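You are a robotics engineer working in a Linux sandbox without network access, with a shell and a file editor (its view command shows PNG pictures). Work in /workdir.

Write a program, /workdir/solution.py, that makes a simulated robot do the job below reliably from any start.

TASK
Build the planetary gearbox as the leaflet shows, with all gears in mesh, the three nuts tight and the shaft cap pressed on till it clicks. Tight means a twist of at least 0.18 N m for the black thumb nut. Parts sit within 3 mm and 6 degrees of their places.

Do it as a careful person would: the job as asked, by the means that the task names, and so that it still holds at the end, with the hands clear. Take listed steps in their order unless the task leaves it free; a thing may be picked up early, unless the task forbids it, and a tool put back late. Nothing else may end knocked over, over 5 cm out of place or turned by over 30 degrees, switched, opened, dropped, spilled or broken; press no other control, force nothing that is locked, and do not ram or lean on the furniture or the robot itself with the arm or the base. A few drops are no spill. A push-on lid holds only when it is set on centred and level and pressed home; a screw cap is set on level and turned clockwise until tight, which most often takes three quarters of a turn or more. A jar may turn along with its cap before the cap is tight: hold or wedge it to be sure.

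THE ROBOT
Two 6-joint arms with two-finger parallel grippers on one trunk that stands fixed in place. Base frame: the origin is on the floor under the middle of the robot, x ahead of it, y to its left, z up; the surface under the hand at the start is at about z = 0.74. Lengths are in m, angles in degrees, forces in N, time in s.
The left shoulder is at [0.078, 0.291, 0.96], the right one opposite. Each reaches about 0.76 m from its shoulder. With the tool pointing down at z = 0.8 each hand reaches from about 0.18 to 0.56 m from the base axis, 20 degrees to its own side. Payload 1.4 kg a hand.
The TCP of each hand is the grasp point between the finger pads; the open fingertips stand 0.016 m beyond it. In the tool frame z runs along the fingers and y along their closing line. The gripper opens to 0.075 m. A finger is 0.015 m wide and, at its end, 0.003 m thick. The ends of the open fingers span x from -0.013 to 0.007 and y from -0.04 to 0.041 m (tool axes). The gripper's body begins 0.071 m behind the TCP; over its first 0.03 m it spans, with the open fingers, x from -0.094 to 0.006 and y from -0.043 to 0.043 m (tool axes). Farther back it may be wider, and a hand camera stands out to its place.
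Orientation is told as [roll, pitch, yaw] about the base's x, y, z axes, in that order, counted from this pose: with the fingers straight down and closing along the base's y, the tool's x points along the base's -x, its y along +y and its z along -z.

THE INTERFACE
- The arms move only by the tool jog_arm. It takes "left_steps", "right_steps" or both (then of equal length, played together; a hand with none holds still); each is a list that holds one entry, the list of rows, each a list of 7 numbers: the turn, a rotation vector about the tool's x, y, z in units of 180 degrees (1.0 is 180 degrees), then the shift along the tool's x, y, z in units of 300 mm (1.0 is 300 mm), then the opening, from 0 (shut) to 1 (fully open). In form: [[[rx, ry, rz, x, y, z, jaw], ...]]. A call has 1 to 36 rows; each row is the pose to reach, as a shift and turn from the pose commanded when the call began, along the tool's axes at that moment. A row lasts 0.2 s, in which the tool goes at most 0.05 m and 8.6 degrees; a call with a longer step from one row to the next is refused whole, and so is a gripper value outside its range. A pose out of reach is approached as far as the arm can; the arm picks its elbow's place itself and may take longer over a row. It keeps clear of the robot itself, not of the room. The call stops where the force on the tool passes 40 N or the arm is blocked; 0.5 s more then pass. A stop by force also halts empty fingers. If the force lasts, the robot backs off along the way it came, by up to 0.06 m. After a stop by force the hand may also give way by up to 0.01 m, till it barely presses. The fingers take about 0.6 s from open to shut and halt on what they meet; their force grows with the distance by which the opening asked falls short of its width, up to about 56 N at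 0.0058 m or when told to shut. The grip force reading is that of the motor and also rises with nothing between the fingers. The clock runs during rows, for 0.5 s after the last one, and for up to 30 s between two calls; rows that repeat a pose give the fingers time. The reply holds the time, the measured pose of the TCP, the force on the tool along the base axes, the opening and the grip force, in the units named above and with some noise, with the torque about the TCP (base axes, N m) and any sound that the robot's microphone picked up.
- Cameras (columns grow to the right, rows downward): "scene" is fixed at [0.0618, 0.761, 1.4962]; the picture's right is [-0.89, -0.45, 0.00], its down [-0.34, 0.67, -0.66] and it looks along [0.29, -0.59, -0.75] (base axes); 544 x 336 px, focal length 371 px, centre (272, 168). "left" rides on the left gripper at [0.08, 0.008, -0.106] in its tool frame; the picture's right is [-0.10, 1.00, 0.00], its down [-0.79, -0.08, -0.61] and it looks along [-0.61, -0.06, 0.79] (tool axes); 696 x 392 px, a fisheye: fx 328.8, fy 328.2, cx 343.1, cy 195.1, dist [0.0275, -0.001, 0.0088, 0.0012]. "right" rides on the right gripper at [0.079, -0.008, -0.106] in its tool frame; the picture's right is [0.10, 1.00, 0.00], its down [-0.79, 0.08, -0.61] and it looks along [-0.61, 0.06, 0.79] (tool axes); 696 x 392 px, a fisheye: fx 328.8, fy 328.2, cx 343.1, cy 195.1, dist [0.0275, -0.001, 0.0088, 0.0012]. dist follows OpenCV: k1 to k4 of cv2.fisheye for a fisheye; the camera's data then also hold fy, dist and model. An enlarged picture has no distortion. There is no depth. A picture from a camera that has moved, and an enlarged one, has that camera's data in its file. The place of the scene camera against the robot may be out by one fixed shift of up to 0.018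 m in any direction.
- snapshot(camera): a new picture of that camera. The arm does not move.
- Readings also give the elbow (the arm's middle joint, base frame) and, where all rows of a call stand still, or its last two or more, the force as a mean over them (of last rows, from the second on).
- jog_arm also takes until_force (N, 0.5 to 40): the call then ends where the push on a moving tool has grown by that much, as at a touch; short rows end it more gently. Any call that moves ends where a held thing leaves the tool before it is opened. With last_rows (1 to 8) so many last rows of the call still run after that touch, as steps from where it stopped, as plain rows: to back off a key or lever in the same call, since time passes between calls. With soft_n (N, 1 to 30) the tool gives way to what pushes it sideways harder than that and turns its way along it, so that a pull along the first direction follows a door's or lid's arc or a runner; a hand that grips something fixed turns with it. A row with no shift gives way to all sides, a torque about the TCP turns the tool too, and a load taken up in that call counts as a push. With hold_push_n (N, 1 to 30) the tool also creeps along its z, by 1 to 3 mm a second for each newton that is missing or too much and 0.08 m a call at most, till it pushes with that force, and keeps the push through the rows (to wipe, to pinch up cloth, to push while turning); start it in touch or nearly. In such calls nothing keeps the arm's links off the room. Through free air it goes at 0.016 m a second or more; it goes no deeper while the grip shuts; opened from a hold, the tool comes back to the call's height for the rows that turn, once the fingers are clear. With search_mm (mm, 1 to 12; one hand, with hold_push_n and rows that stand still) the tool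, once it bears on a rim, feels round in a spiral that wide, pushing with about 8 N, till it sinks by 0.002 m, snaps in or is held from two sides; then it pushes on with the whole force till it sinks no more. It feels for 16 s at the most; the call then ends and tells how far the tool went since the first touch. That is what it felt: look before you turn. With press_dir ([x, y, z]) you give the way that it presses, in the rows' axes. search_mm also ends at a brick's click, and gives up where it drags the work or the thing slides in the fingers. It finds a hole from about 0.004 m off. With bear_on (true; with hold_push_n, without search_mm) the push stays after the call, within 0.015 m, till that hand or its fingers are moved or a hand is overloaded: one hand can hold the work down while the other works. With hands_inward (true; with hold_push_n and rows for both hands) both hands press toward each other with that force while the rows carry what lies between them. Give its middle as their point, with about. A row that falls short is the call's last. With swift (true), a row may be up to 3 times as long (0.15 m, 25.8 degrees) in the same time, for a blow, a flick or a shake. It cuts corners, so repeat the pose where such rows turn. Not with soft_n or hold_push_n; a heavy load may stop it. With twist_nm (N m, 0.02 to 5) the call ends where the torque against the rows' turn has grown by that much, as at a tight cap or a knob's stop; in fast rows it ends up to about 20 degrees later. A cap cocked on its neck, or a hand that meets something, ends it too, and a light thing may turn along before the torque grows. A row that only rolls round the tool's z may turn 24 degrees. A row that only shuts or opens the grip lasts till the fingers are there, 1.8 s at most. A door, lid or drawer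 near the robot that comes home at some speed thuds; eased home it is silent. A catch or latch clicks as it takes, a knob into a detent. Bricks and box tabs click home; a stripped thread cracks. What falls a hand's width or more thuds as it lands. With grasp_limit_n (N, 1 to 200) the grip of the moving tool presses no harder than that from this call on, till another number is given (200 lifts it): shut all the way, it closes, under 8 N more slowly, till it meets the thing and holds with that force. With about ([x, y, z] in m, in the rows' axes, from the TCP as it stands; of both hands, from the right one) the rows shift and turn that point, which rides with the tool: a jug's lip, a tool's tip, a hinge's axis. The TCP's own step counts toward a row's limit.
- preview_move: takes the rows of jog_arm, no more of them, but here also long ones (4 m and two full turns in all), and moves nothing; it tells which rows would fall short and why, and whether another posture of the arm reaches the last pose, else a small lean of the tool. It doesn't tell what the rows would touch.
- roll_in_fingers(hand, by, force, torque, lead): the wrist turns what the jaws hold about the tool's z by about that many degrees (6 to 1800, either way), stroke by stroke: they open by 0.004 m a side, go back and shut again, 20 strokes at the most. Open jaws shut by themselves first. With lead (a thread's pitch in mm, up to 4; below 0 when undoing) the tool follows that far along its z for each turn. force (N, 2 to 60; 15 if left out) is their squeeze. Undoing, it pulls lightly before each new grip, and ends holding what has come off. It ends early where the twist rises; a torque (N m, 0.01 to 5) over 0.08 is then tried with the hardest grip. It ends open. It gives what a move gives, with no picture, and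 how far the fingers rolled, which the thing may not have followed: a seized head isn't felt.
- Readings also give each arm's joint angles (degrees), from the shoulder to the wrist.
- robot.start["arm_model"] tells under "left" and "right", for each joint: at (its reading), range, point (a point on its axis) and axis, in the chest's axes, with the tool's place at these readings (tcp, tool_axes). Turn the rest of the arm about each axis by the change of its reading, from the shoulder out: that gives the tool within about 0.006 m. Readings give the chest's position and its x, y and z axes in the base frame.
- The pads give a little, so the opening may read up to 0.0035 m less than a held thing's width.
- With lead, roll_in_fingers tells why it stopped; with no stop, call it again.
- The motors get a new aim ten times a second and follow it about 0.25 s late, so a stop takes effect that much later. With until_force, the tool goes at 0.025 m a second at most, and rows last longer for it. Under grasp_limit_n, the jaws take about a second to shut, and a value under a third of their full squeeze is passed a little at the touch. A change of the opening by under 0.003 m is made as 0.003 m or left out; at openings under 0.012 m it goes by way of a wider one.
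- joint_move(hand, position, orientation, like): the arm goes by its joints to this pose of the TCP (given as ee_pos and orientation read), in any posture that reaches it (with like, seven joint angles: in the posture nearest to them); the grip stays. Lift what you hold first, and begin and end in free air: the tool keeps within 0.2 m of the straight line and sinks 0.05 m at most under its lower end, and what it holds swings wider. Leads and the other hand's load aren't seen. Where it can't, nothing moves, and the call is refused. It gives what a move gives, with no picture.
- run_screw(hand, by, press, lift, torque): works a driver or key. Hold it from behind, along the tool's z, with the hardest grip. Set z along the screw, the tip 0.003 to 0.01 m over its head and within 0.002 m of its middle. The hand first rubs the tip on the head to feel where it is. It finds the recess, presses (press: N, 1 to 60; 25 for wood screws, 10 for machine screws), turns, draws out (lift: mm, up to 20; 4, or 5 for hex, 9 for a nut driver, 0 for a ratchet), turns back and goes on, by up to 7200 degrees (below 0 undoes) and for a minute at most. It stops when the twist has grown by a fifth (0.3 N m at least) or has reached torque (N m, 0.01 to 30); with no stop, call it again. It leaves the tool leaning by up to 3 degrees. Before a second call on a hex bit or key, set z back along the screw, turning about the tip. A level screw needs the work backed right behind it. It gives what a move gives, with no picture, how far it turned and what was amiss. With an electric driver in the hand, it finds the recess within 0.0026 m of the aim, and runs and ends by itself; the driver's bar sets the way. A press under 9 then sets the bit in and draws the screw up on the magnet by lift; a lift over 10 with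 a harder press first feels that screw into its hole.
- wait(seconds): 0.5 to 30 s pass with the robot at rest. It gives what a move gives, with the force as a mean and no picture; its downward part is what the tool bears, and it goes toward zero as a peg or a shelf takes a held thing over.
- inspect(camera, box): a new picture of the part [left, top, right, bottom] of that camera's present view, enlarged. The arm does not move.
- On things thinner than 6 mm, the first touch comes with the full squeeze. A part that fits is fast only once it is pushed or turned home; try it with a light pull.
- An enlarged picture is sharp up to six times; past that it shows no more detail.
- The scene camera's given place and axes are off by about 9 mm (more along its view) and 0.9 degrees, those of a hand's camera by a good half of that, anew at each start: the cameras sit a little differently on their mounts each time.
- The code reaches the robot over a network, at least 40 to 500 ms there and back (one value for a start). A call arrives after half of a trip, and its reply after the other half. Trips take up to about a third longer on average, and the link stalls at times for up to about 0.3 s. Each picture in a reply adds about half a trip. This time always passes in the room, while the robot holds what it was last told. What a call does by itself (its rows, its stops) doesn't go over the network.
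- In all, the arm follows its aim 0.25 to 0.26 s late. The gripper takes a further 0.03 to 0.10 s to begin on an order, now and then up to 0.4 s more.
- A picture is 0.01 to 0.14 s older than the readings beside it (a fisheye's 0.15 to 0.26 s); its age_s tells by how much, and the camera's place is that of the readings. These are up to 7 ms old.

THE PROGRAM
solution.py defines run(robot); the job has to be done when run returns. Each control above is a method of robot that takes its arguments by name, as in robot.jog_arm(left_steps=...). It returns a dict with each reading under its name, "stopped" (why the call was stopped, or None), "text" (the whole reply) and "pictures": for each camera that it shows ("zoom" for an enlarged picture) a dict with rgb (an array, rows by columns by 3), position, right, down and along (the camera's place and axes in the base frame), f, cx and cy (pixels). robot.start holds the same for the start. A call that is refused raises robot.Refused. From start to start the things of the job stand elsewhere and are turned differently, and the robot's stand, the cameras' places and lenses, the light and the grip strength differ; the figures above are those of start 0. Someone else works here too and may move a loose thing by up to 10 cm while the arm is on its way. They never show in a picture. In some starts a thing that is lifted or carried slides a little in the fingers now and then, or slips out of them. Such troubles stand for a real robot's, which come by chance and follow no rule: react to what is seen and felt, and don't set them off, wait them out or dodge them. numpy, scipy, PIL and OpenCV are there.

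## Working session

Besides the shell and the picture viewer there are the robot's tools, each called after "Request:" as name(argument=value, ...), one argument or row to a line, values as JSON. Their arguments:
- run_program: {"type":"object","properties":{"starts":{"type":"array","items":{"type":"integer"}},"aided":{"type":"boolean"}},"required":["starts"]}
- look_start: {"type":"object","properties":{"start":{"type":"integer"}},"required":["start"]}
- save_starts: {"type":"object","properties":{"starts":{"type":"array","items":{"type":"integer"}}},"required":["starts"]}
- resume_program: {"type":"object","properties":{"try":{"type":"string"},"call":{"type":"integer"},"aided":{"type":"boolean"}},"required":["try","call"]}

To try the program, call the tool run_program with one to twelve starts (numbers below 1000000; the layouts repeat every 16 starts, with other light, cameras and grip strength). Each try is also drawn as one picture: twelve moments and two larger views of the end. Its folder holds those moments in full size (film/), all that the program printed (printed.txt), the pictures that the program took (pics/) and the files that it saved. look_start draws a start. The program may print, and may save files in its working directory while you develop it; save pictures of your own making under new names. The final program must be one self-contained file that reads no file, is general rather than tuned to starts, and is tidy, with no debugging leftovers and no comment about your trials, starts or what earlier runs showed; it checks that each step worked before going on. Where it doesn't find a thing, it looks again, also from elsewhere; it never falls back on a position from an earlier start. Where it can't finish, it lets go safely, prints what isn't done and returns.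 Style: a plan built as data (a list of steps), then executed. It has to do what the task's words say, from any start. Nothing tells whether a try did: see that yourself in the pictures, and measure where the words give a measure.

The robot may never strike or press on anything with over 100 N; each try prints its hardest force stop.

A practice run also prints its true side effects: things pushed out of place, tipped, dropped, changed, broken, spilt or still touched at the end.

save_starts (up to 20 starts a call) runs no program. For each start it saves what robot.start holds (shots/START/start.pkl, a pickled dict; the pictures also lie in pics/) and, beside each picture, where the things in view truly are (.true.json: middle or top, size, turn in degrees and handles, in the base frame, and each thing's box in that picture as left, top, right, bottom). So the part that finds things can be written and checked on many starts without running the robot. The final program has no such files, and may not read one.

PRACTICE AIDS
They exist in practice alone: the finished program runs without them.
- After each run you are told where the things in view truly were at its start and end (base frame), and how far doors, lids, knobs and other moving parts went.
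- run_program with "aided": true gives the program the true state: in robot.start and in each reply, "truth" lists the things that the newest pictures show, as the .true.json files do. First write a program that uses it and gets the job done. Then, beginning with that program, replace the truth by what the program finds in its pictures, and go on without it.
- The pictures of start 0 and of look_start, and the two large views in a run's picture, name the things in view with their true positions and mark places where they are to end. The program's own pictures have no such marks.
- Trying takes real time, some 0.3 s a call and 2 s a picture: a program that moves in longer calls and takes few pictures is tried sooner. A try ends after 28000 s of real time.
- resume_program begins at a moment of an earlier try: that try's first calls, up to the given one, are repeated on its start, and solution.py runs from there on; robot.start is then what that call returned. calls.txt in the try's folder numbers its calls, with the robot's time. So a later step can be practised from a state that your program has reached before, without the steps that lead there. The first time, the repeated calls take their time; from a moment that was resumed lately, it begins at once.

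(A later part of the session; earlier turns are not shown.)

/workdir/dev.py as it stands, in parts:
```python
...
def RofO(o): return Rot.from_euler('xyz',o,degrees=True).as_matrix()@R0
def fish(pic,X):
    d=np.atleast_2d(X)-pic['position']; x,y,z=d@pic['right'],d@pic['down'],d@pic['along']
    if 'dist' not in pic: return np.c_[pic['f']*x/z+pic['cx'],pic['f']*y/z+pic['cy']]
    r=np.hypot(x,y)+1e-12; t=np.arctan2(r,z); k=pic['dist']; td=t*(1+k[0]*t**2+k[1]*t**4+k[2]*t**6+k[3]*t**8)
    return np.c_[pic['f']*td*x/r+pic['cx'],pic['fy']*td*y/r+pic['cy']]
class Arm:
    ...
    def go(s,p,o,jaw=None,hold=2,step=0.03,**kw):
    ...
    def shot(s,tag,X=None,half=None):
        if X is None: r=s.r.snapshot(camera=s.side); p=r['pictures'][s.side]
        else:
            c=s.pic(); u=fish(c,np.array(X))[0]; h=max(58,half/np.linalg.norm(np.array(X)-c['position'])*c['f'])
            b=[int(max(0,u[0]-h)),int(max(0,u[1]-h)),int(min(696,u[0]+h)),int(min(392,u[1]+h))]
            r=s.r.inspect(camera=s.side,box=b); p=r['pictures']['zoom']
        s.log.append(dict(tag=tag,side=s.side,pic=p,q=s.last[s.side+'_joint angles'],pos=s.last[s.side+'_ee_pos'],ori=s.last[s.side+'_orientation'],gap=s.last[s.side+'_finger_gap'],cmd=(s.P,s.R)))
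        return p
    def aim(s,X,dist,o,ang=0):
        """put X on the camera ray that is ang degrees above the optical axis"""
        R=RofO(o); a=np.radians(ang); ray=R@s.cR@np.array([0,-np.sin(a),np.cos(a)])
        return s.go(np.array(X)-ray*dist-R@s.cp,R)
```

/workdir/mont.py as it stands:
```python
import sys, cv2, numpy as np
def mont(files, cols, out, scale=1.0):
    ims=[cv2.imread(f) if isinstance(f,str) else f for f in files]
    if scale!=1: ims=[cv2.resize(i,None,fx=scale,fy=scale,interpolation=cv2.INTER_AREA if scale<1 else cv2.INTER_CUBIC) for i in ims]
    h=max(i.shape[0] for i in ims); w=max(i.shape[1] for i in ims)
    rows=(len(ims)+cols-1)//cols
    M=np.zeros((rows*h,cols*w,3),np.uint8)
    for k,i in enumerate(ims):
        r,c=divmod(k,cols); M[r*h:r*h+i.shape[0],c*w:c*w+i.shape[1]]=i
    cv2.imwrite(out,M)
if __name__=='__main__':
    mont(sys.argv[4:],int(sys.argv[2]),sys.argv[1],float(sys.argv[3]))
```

View /workdir/v/m.png

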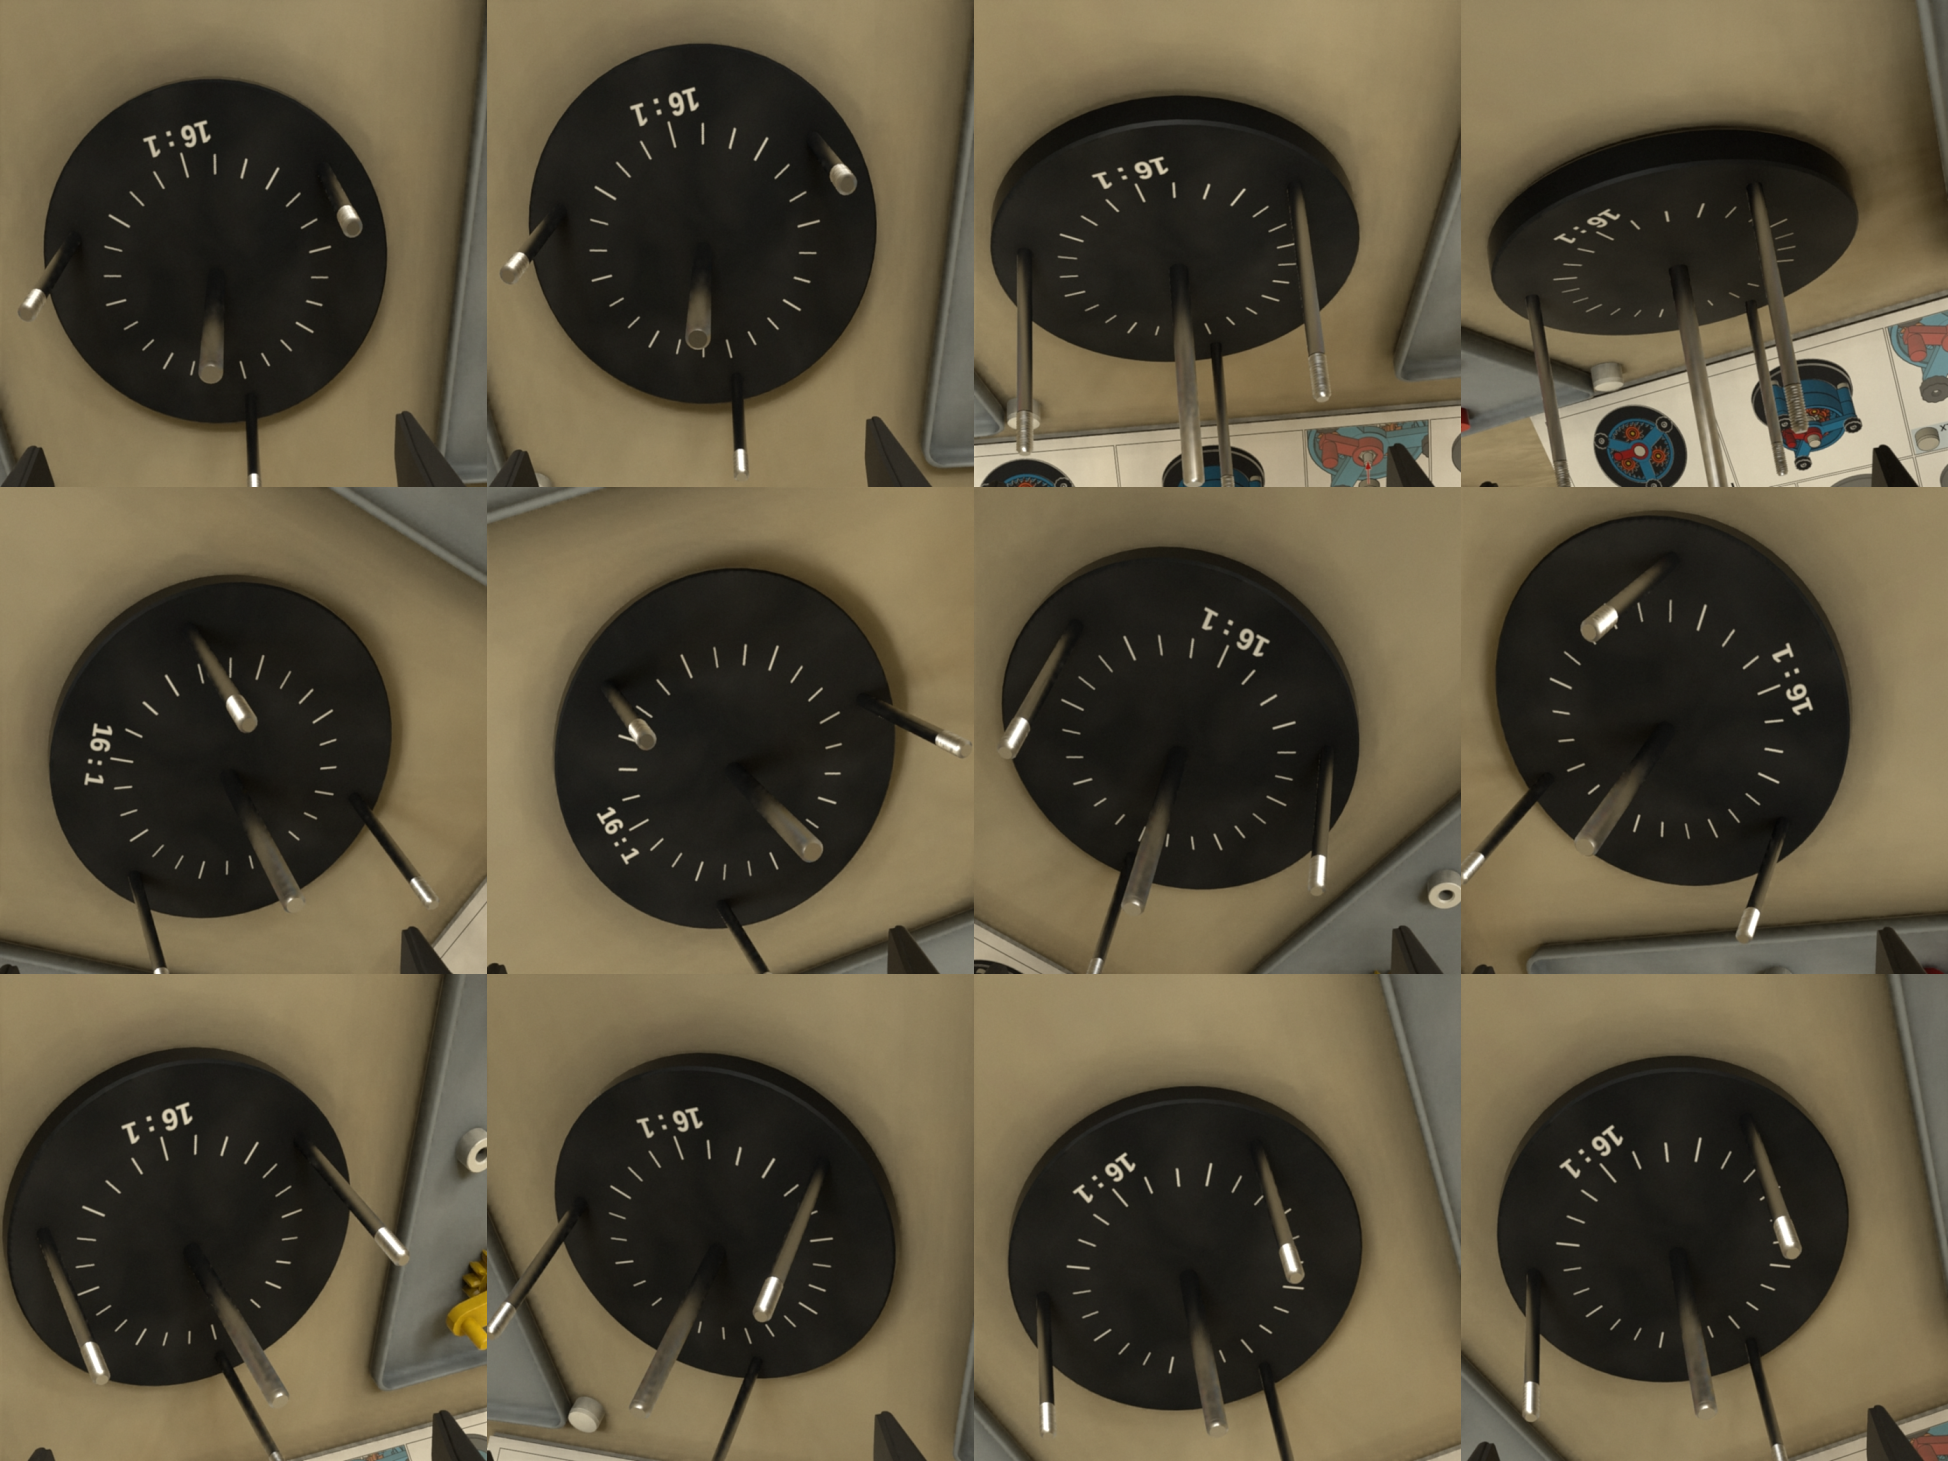

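View /workdir/v/m2.png

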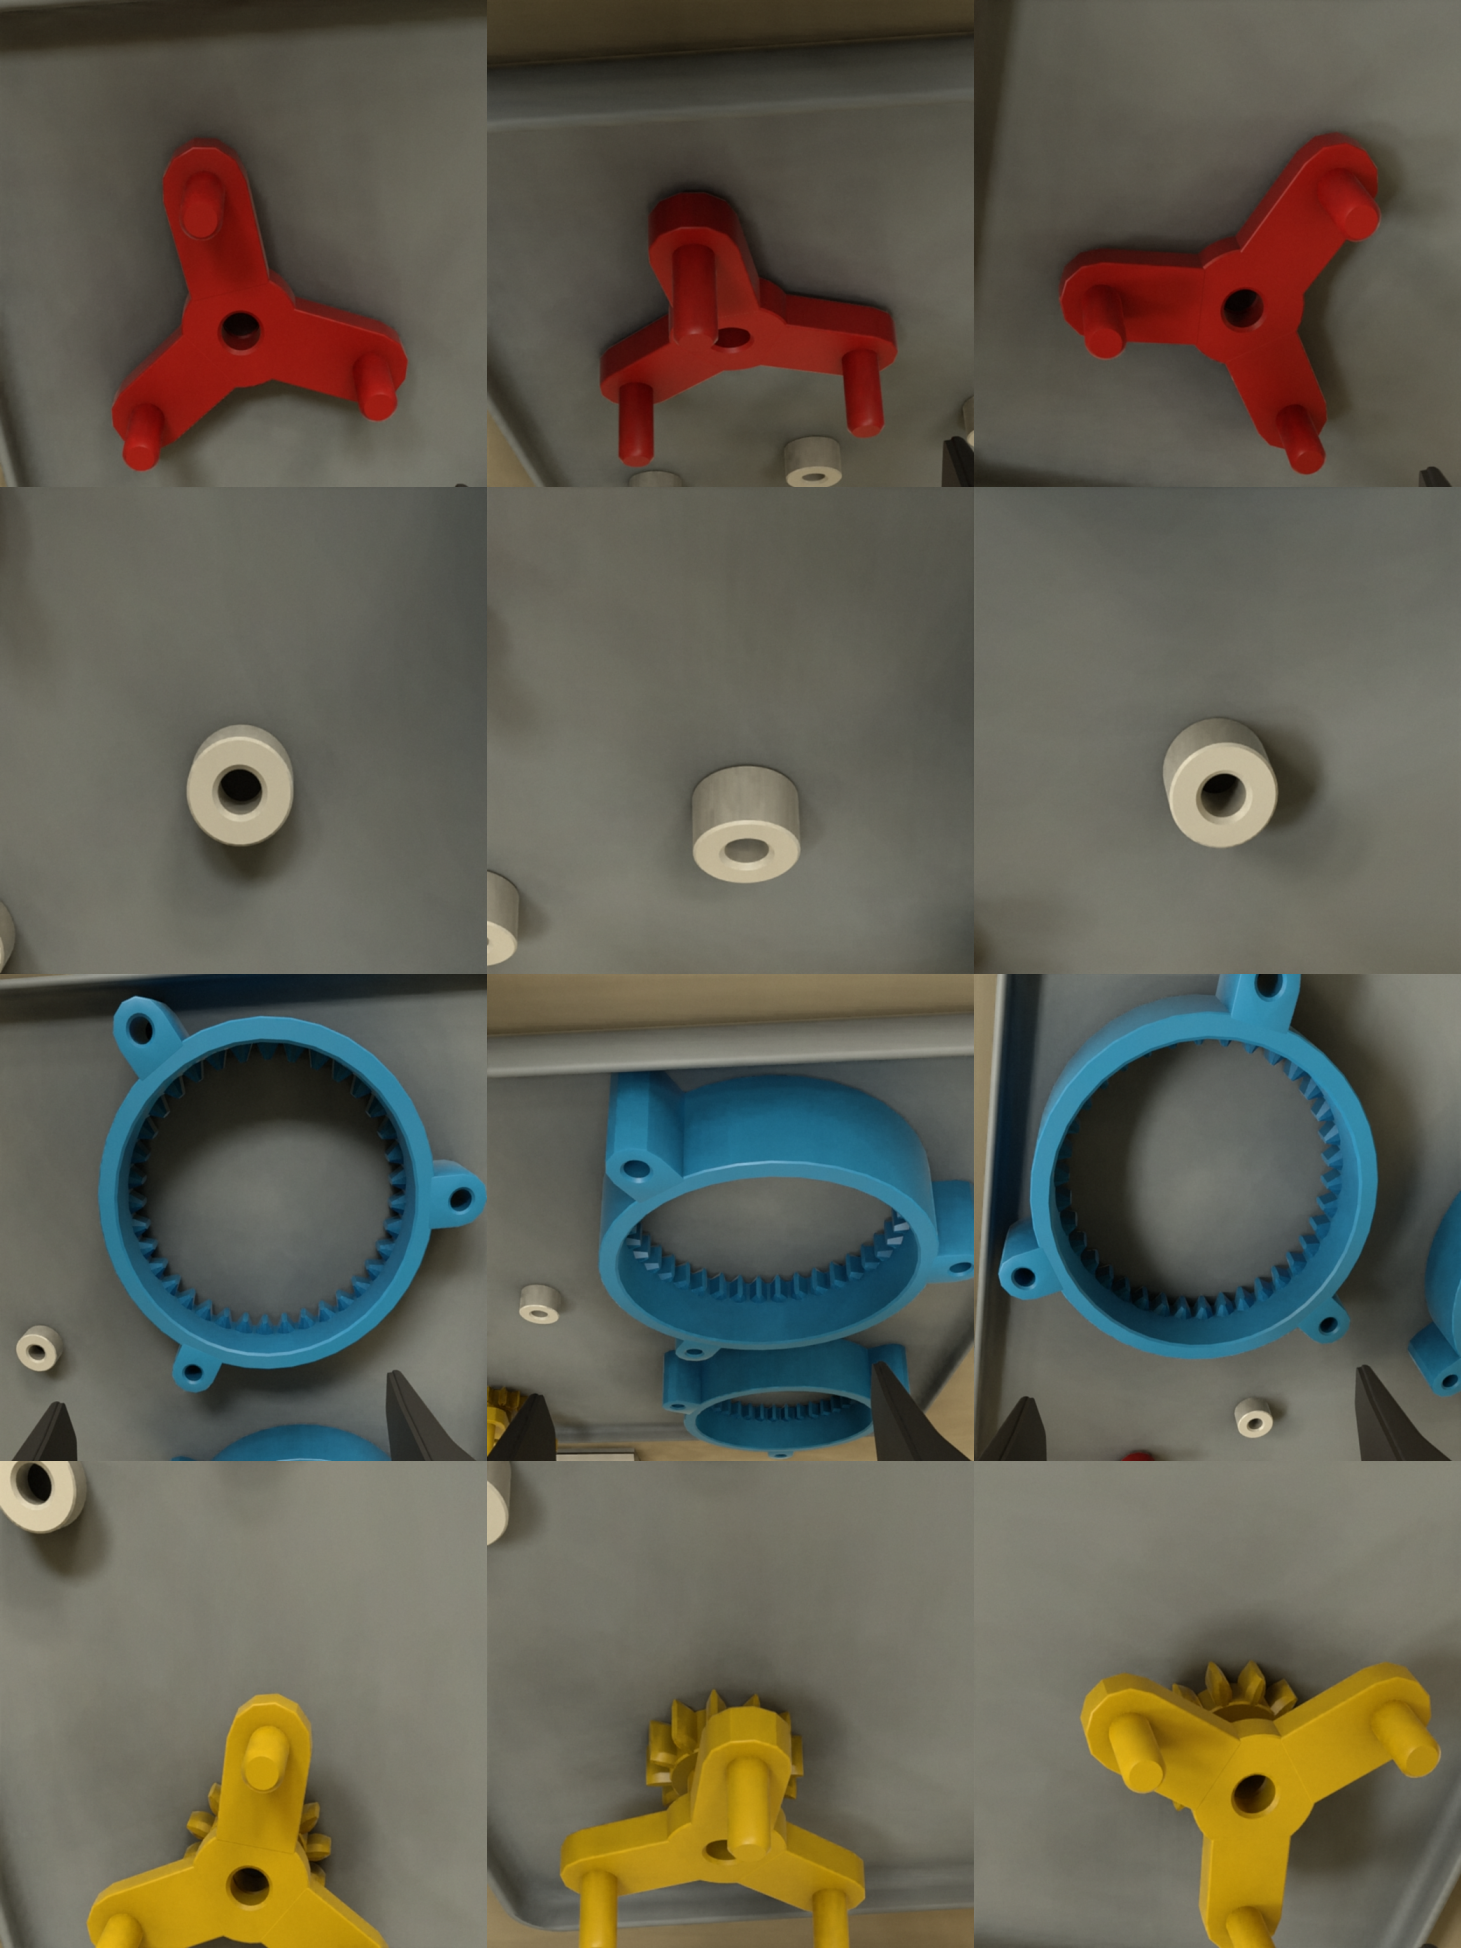

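View /workdir/v/m3.png

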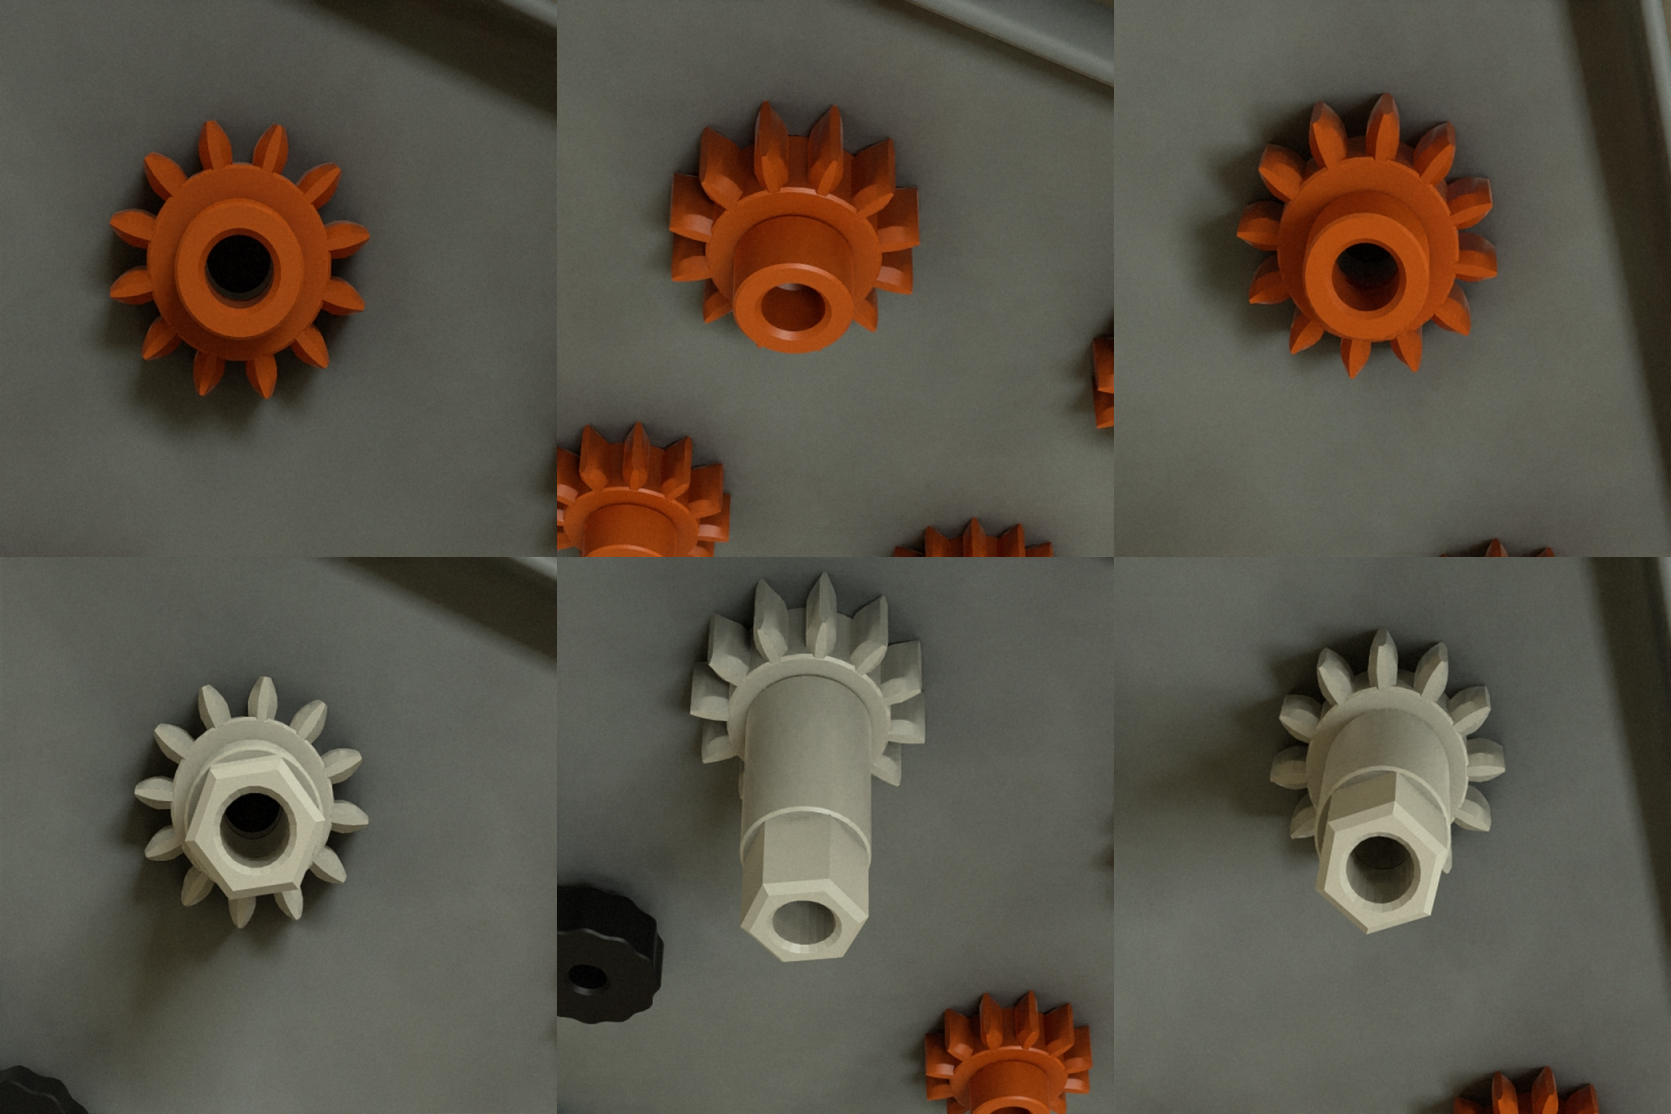

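```bash
cd /workdir
cat >> dev.py <<'E'

def ik(side,p,R):
    w=np.array(p)-0.044*R[:,0]-0.1664*R[:,2]-[0.06,0.3 if side=='left' else -0.3,0.9602]
    az=np.arctan2(w[1],w[0]); u=np.array([np.cos(az),np.sin(az),0]); n=np.array([-u[1],u[0],0]); z=R[:,2]
    phi=np.arctan2(z@u,z[2])%(2*np.pi); x0=np.cos(phi)*u-np.sin(phi)*np.array([0,0,1.])
    roll=np.arctan2(R[:,0]@np.cross(z,x0),R[:,0]@x0)
    r=w@u-0.02-0.0739*np.sin(phi); h=w[2]-0.0739*np.cos(phi); d=np.hypot(r,h); a,b=0.264,0.2523
    if d>a+b-1e-4: return None
    q2=np.arctan2(r,h)-np.arccos((a*a+d*d-b*b)/(2*a*d)); q4=np.pi-np.arccos((a*a+b*b-d*d)/(2*a*b))+np.radians(13.75)
    return np.degrees([az,q2,q4,phi-q2-q4,np.arcsin(z@n),roll])
def ok(side,p,R):
    q=ik(side,p,R); return q is not None and 25<q[2]<165 and abs(q[3])<86.5 and abs(q[4])<80 and abs(q[5])<115
_go=Arm.go
def go2(s,p,o,**kw):
    Rt=RofO(o) if np.ndim(o)==1 else o
    if not ok(s.side,p,Rt): print('unreachable',np.round(p,3),o if np.ndim(o)==1 else '',ik(s.side,p,Rt)); return None
    s.P=np.array(s.last[s.side+'_ee_pos']); s.R=RofO(s.last[s.side+'_orientation'])
    return _go(s,p,Rt,**kw)
Arm.go=go2
E
python3 - <<'E'
import sys; sys.path.insert(0,'/workdir')
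from dev import *
L=pickle.load(open('/workdir/runs/004_start0/log.pkl','rb'))
for e in L[::9]: print(e['side'],e['q'],np.round(ik(e['side'],e['pos'],RofO(e['ori'])),1))
for s in (2,8,9):
    d=pickle.load(open(f'/workdir/shots/{s}/start.pkl','rb')); print(s,d['pictures']['scene']['position'],d['pictures']['scene']['along'],d['pictures']['scene']['f'],d['left_ee_pos'],d['right_ee_pos'])
for s in range(16):
    d=pickle.load(open(f'/workdir/shots/{s}/start.pkl','rb')); c=d['pictures']['left']; R=RofO(d['left_orientation'])
    print(s,np.round(R.T@(c['position']-d['left_ee_pos']),4),np.round(R.T@c['along'],3),c['f'],c['cx'],c['cy'],c['dist'],d['left_ee_pos'],d['right_ee_pos'],d['chest position'][2])
E
```

```text
left [18.9, 41.3, 0.0, 55.8, 82.5, 89.9, 18.8] [-18.9  41.4  55.7  82.5  -0.1 -18.9]
left [28.6, 10.6, 0.0, 98.7, 54.9, 97.8, -32.4] [-28.6  10.6  98.7  54.9   7.8  32.3]
left [4.9, 4.9, 0.0, 109.6, 46.4, 71.6, 5.0] [ -4.9   4.9 109.6  46.4 -18.4  -5. ]
left [-11.6, 45.6, 0.0, 79.0, 59.7, 90.7, -11.7] [11.6 45.6 79.  59.7  0.7 11.7]
right [26.6, 49.2, 0.0, 73.5, 72.1, 88.4, 6.7] [26.6 49.2 73.4 72.2  1.6  6.7]
right [22.9, 64.0, 0.0, 31.3, 89.1, 90.0, 2.9] [22.9 63.9 31.5 89.   0.   2.9]
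2 [0.1061 1.0258 1.115 ] [ 0.2006 -0.9222 -0.3307] 461.6 [0.3046, 0.1366, 0.9626] [0.3063, -0.1341, 0.9628]
8 [-0.0124  0.8793  1.107 ] [ 0.383  -0.872  -0.3049] 442.5 [0.268, 0.0557, 0.9628] [0.3347, -0.2101, 0.9628]
9 [0.0127 0.8528 1.2131] [ 0.328  -0.8401 -0.432 ] 403.1 [0.2718, 0.0349, 0.985] [0.3569, -0.3008, 0.9628]
0 [ 0.0787  0.0075 -0.1058] [-0.609 -0.058  0.791] 328.8 343.1 195.1 [ 0.0275 -0.001   0.0088  0.0012] [0.2975, 0.1513, 1.025] [0.2807, -0.4329, 1.0148] 0.9602
1 [ 0.0797  0.0081 -0.1058] [-0.61 -0.06  0.79] 328.8 343.1 195.1 [ 0.0275 -0.001   0.0088  0.0012] [0.2592, 0.0885, 1.0061] [0.2779, -0.1845, 1.0063] 0.9601
2 [ 0.0793  0.0083 -0.106 ] [-0.609 -0.06   0.791] 328.8 343.1 195.1 [ 0.0275 -0.001   0.0088  0.0012] [0.3046, 0.1366, 0.9626] [0.3063, -0.1341, 0.9628] 0.9602
3 [ 0.0788  0.0075 -0.1056] [-0.61  -0.061  0.79 ] 328.8 343.1 195.1 [ 0.0275 -0.001   0.0088  0.0012] [0.3025, 0.1412, 0.9628] [0.2634, -0.0736, 0.989] 0.96
4 [ 0.0794  0.0085 -0.1056] [-0.61  -0.061  0.79 ] 328.8 343.1 195.1 [ 0.0275 -0.001   0.0088  0.0012] [0.3187, 0.1001, 0.9626] [0.3522, -0.1788, 0.9629] 0.9599
5 [ 0.08    0.0076 -0.1059] [-0.608 -0.059  0.792] 328.8 343.1 195.1 [ 0.0275 -0.001   0.0088  0.0012] [0.305, 0.1377, 0.9625] [0.2735, -0.442, 1.0119] 0.9602
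6 [ 0.0788  0.0076 -0.1058] [-0.61 -0.06  0.79] 328.8 343.1 195.1 [ 0.0275 -0.001   0.0088  0.0012] [0.3055, 0.137, 0.9629] [0.2646, -0.4536, 0.9935] 0.9598
7 [ 0.0802  0.0079 -0.1059] [-0.61  -0.061  0.79 ] 328.8 343.1 195.1 [ 0.0275 -0.001   0.0088  0.0012] [0.3321, 0.2153, 0.9625] [0.3239, -0.0832, 0.9631] 0.9601
8 [ 0.0804  0.0074 -0.1054] [-0.61 -0.06  0.79] 328.8 343.1 195.1 [ 0.0275 -0.001   0.0088  0.0012] [0.268, 0.0557, 0.9628] [0.3347, -0.2101, 0.9628] 0.9601
9 [ 0.08    0.007  -0.1059] [-0.61  -0.059  0.79 ] 328.8 343.1 195.1 [ 0.0275 -0.001   0.0088  0.0012] [0.2718, 0.0349, 0.985] [0.3569, -0.3008, 0.9628] 0.9599
10 [ 0.0795  0.007  -0.1056] [-0.608 -0.059  0.792] 328.8 343.1 195.1 [ 0.0275 -0.001   0.0088  0.0012] [0.26, 0.0849, 1.0061] [0.3027, -0.141, 1.0064] 0.9601
11 [ 0.0791  0.0073 -0.1059] [-0.609 -0.06   0.791] 328.8 343.1 195.1 [ 0.0275 -0.001   0.0088  0.0012] [0.2696, 0.0476, 1.0062] [0.2806, -0.1813, 1.0062] 0.9602
12 [ 0.079   0.0071 -0.1053] [-0.609 -0.057  0.791] 328.8 343.1 195.1 [ 0.0275 -0.001   0.0088  0.0012] [0.3153, 0.1089, 0.9629] [0.3123, -0.1182, 0.9628] 0.96
13 [ 0.0801  0.0078 -0.1059] [-0.608 -0.059  0.792] 328.8 343.1 195.1 [ 0.0275 -0.001   0.0088  0.0012] [0.3182, 0.1022, 0.9627] [0.3017, -0.1431, 0.9626] 0.96
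14 [ 0.0799  0.0084 -0.1059] [-0.609 -0.06   0.791] 328.8 343.1 195.1 [ 0.0275 -0.001   0.0088  0.0012] [0.2989, 0.1492, 1.0062] [0.3084, -0.1282, 1.0059] 0.96
15 [ 0.0796  0.007  -0.106 ] [-0.609 -0.06   0.791] 328.8 343.1 195.1 [ 0.0275 -0.001   0.0088  0.0012] [0.2907, 0.1646, 0.9859] [0.2623, -0.0758, 1.0211] 0.9598
```

```bash
cd /workdir && cat > solution.py <<'E'
import sys; sys.path.insert(0,'/workdir')
from dev import *
def run(robot):
    L=Arm(robot,'left'); R=Arm(robot,'right')
    T={t['name']:np.array(t['centre']) for t in robot.start['truth']}
    sc=robot.start['pictures']['scene']
    def scene(tag,X,h):
        u=fish(sc,np.array(X))[0]; h=h/np.linalg.norm(X-sc['position'])*sc['f']
        r=robot.inspect(camera='scene',box=[int(max(0,u[0]-h*1.6)),int(max(0,u[1]-h)),int(min(544,u[0]+h*1.6)),int(min(336,u[1]+h))])
        L.log.append(dict(tag=tag,side='scene',pic=r['pictures']['zoom'],pos=L.last['left_ee_pos'],ori=L.last['left_orientation'],gap=L.last['left_finger_gap']))
    if sc['position'][1]>1.0:
        for yaw,jaw in [(19,1),(-71,1),(-71,0),(109,0),(109,0.3)]:
            L.go([0.3,0.45,0.97],[0,0,yaw],jaw=jaw,hold=4)
            scene('grip',L.P+[0,0,0.07],0.11); scene('grip',L.P+[0,0,0.025],0.05)
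        L.go([0.28,0.4,0.97],[0,0,0],jaw=1)
        R.go([0.33,-0.2,0.93],[0,0,10])
        for n,X,h,d in [('bridge',T['gearbox bridge'],0.075,0.24),('crank',T['crank handle'],0.04,0.21),('nut',[0.375,-0.11,0.75],0.035,0.2)]:
            for o in ([0,12,20],[0,-25,20],[0,0,80]):
                R.aim(X,d,o,20); R.shot(n,X,h)
            R.go(R.P+[0,0,0.03],[0,0,20])
        R.shot('s')
    else:
        B=T['gearbox base']
        L.aim(B-[0,0,0.03],0.3,[0,-20,-15],18); L.shot('base',B,0.1)
        L.go([B[0],B[1],0.89],[0,-25,-15])
        L.go([B[0],B[1],0.845],[0,-25,-15]); L.shot('s')
        r=L.go(L.P,L.R,jaw=0,hold=5); print(r['left_finger_gap'],r['left_finger_force'],r['left_mean force'])
        for k in range(4):
            r=L.go(L.P+[0,0,0.003],L.R,hold=4); print(r['left_ee_pos'],r['left_mean force'],r['stopped'])
        L.shot('s')
        r=L.go(L.P+[-0.08,0,0],L.R,hold=4,step=0.01); print(r['left_ee_pos'],r['left_mean force'],r['stopped'])
        r=L.go(L.P+[0,0,-0.012],L.R,hold=4,step=0.003); print(r['left_ee_pos'],r['left_mean force'],r['stopped'])
        L.go(L.P,L.R,jaw=1,hold=3); L.go(L.P+[-0.03,0,0.08],L.R); L.shot('s')
    pickle.dump(L.log+R.log,open('log.pkl','wb'))
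E
```

```text
(no output)
```

Request:
run_program(
  starts=[2,5],
  aided=true,
)

```text
start 2: the program ran to its end; ended at 66 s after 38 calls; force stops 0; side effects: none; picture: runs/005_start2/film.png
truly, at the start (base frame, m): gearbox base middle [0.342, 0.107, 0.795], turned 15.0 degrees; red planet carrier middle [0.258, 0.319, 0.758], turned -80.0 degrees; yellow planet carrier middle [0.428, 0.326, 0.767], turned -105.0 degrees; ring gear middle [0.276, 0.479, 0.758], turned -118.0 degrees; planet gear middle [0.237, -0.06, 0.753], turned -90.0 degrees; planet gear middle [0.237, -0.128, 0.753], turned -73.0 degrees; planet gear middle [0.237, -0.196, 0.753], turned -56.0 degrees; ring gear middle [0.425, 0.491, 0.758], turned -90.0 degrees; planet gear middle [0.305, -0.064, 0.753], turned -81.0 degrees; planet gear middle [0.305, -0.132, 0.753], turned -64.0 degrees; planet gear middle [0.305, -0.2, 0.753], turned -47.0 degrees; sun gear middle [0.24, -0.27, 0.767], turned -90.0 degrees; gearbox bridge middle [0.412, -0.235, 0.748], turned -82.0 degrees; crank handle middle [0.44, -0.076, 0.76], turned -70.0 degrees; white spacer middle [0.321, 0.388, 0.749], turned -90.0 degrees; white spacer middle [0.342, 0.34, 0.749], turned -90.0 degrees
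truly, at the end (base frame, m): gearbox base middle [0.342, 0.107, 0.795], turned 15.0 degrees; red planet carrier middle [0.258, 0.319, 0.758], turned -80.0 degrees; yellow planet carrier middle [0.428, 0.326, 0.767], turned -105.0 degrees; ring gear middle [0.276, 0.479, 0.758], turned -118.0 degrees; planet gear middle [0.237, -0.06, 0.753], turned -90.0 degrees; planet gear middle [0.237, -0.128, 0.753], turned -73.0 degrees; planet gear middle [0.237, -0.196, 0.753], turned -56.0 degrees; ring gear middle [0.425, 0.491, 0.758], turned -90.0 degrees; planet gear middle [0.305, -0.064, 0.753], turned -81.0 degrees; planet gear middle [0.305, -0.132, 0.753], turned -64.0 degrees; planet gear middle [0.305, -0.2, 0.753], turned -47.0 degrees; sun gear middle [0.24, -0.27, 0.767], turned -90.0 degrees; gearbox bridge middle [0.412, -0.235, 0.748], turned -82.0 degrees; crank handle middle [0.44, -0.076, 0.76], turned -70.0 degrees; white spacer middle [0.321, 0.388, 0.749], turned -90.0 degrees; white spacer middle [0.342, 0.34, 0.749], turned -90.0 degrees
unreachable [ 0.473 -0.061  0.848]  None

start 5: the program ran to its end; ended at 28 s after 16 calls; force stops 0; side effects: none; picture: runs/005_start5/film.png
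truly, at the start (base frame, m): gearbox base middle [0.58, 0.16, 0.795], turned -19.0 degrees; red planet carrier middle [0.38, 0.371, 0.758], turned -87.0 degrees; yellow planet carrier middle [0.55, 0.359, 0.767], turned -112.0 degrees; ring gear middle [0.417, 0.528, 0.758], turned -125.0 degrees; planet gear middle [0.384, -0.012, 0.753], turned -92.0 degrees; planet gear middle [0.382, -0.08, 0.753], turned -75.0 degrees; planet gear middle [0.38, -0.148, 0.753], turned -58.0 degrees; ring gear middle [0.566, 0.523, 0.758], turned -97.0 degrees; planet gear middle [0.452, -0.018, 0.753], turned -83.0 degrees; planet gear middle [0.45, -0.086, 0.753], turned -66.0 degrees; planet gear middle [0.447, -0.154, 0.753], turned -49.0 degrees; sun gear middle [0.38, -0.222, 0.767], turned -92.0 degrees; gearbox bridge middle [0.554, -0.192, 0.748], turned -84.0 degrees; crank handle middle [0.591, -0.041, 0.76], turned 6.0 degrees; white spacer middle [0.451, 0.433, 0.749], turned -97.0 degrees; white spacer middle [0.467, 0.382, 0.749], turned -97.0 degrees
truly, at the end (base frame, m): gearbox base middle [0.503, 0.162, 0.795], turned -19.0 degrees; red planet carrier middle [0.38, 0.371, 0.758], turned -87.0 degrees; yellow planet carrier middle [0.55, 0.359, 0.767], turned -112.0 degrees; ring gear middle [0.417, 0.528, 0.758], turned -125.0 degrees; planet gear middle [0.384, -0.012, 0.753], turned -92.0 degrees; planet gear middle [0.382, -0.08, 0.753], turned -75.0 degrees; planet gear middle [0.38, -0.148, 0.753], turned -58.0 degrees; ring gear middle [0.566, 0.523, 0.758], turned -97.0 degrees; planet gear middle [0.452, -0.018, 0.753], turned -83.0 degrees; planet gear middle [0.45, -0.086, 0.753], turned -66.0 degrees; planet gear middle [0.447, -0.154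, 0.753], turned -49.0 degrees; sun gear middle [0.38, -0.222, 0.767], turned -92.0 degrees; gearbox bridge middle [0.554, -0.192, 0.748], turned -84.0 degrees; crank handle middle [0.591, -0.041, 0.76], turned 6.0 degrees; white spacer middle [0.451, 0.433, 0.749], turned -97.0 degrees; white spacer middle [0.467, 0.382, 0.749], turned -97.0 degrees
err [0.58  0.16  0.845] [-1.1 -1.1 -2.6] None [15.1, 52.2, 0.0, 61.3, 41.8, 89.9, 0.3]
0.0074 58.0 [3.39, -2.19, -0.16]
err [0.58  0.16  0.848] [-5.2  1.7 -3.6] None [15.0, 52.4, 0.0, 60.1, 44.2, 89.9, 0.1]
[0.5748, 0.1617, 0.8444] [-8.33, 1.76, -5.94] None
err [0.58  0.16  0.851] [-2.6  1.4 -4.3] None [15.1, 52.4, 0.0, 59.8, 43.9, 90.3, -0.3]
[0.5774, 0.1614, 0.8467] [-2.11, 0.5, -7.88] None
[0.5801, 0.1607, 0.8525] [-1.31, 0.16, -8.53] None
[0.5796, 0.1606, 0.8566] [-0.49, -0.27, -8.86] None
[0.4987, 0.1609, 0.8589] [2.88, -0.64, -8.02] None
[0.5015, 0.1593, 0.8464] [-0.26, 0.37, -5.24] None
err [0.5   0.16  0.845] [ 8.4 -3.   4.9] None [17.9, 33.5, 0.0, 92.8, 26.2, 91.4, 2.5]
```

```bash
cd /workdir
cat > gv.py <<'E'
from dev import *
import cv2
from mont import mont
L=pickle.load(open('runs/005_start2/log.pkl','rb'))
G=[e for e in L if e['tag']=='grip']
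b=lambda e:np.clip(255*(e['pic']['rgb'][...,::-1]/255.)**0.55,0,255).astype(np.uint8)
mont([b(G[i]) for i in (0,2,4,6,1,3,5,9)],4,'v/m.png',0.9)
mont([b(e) for e in L if e['tag'] in('bridge','crank','nut')],3,'v/m2.png',0.62)
E
python3 gv.py
```

```text
(no output)
```

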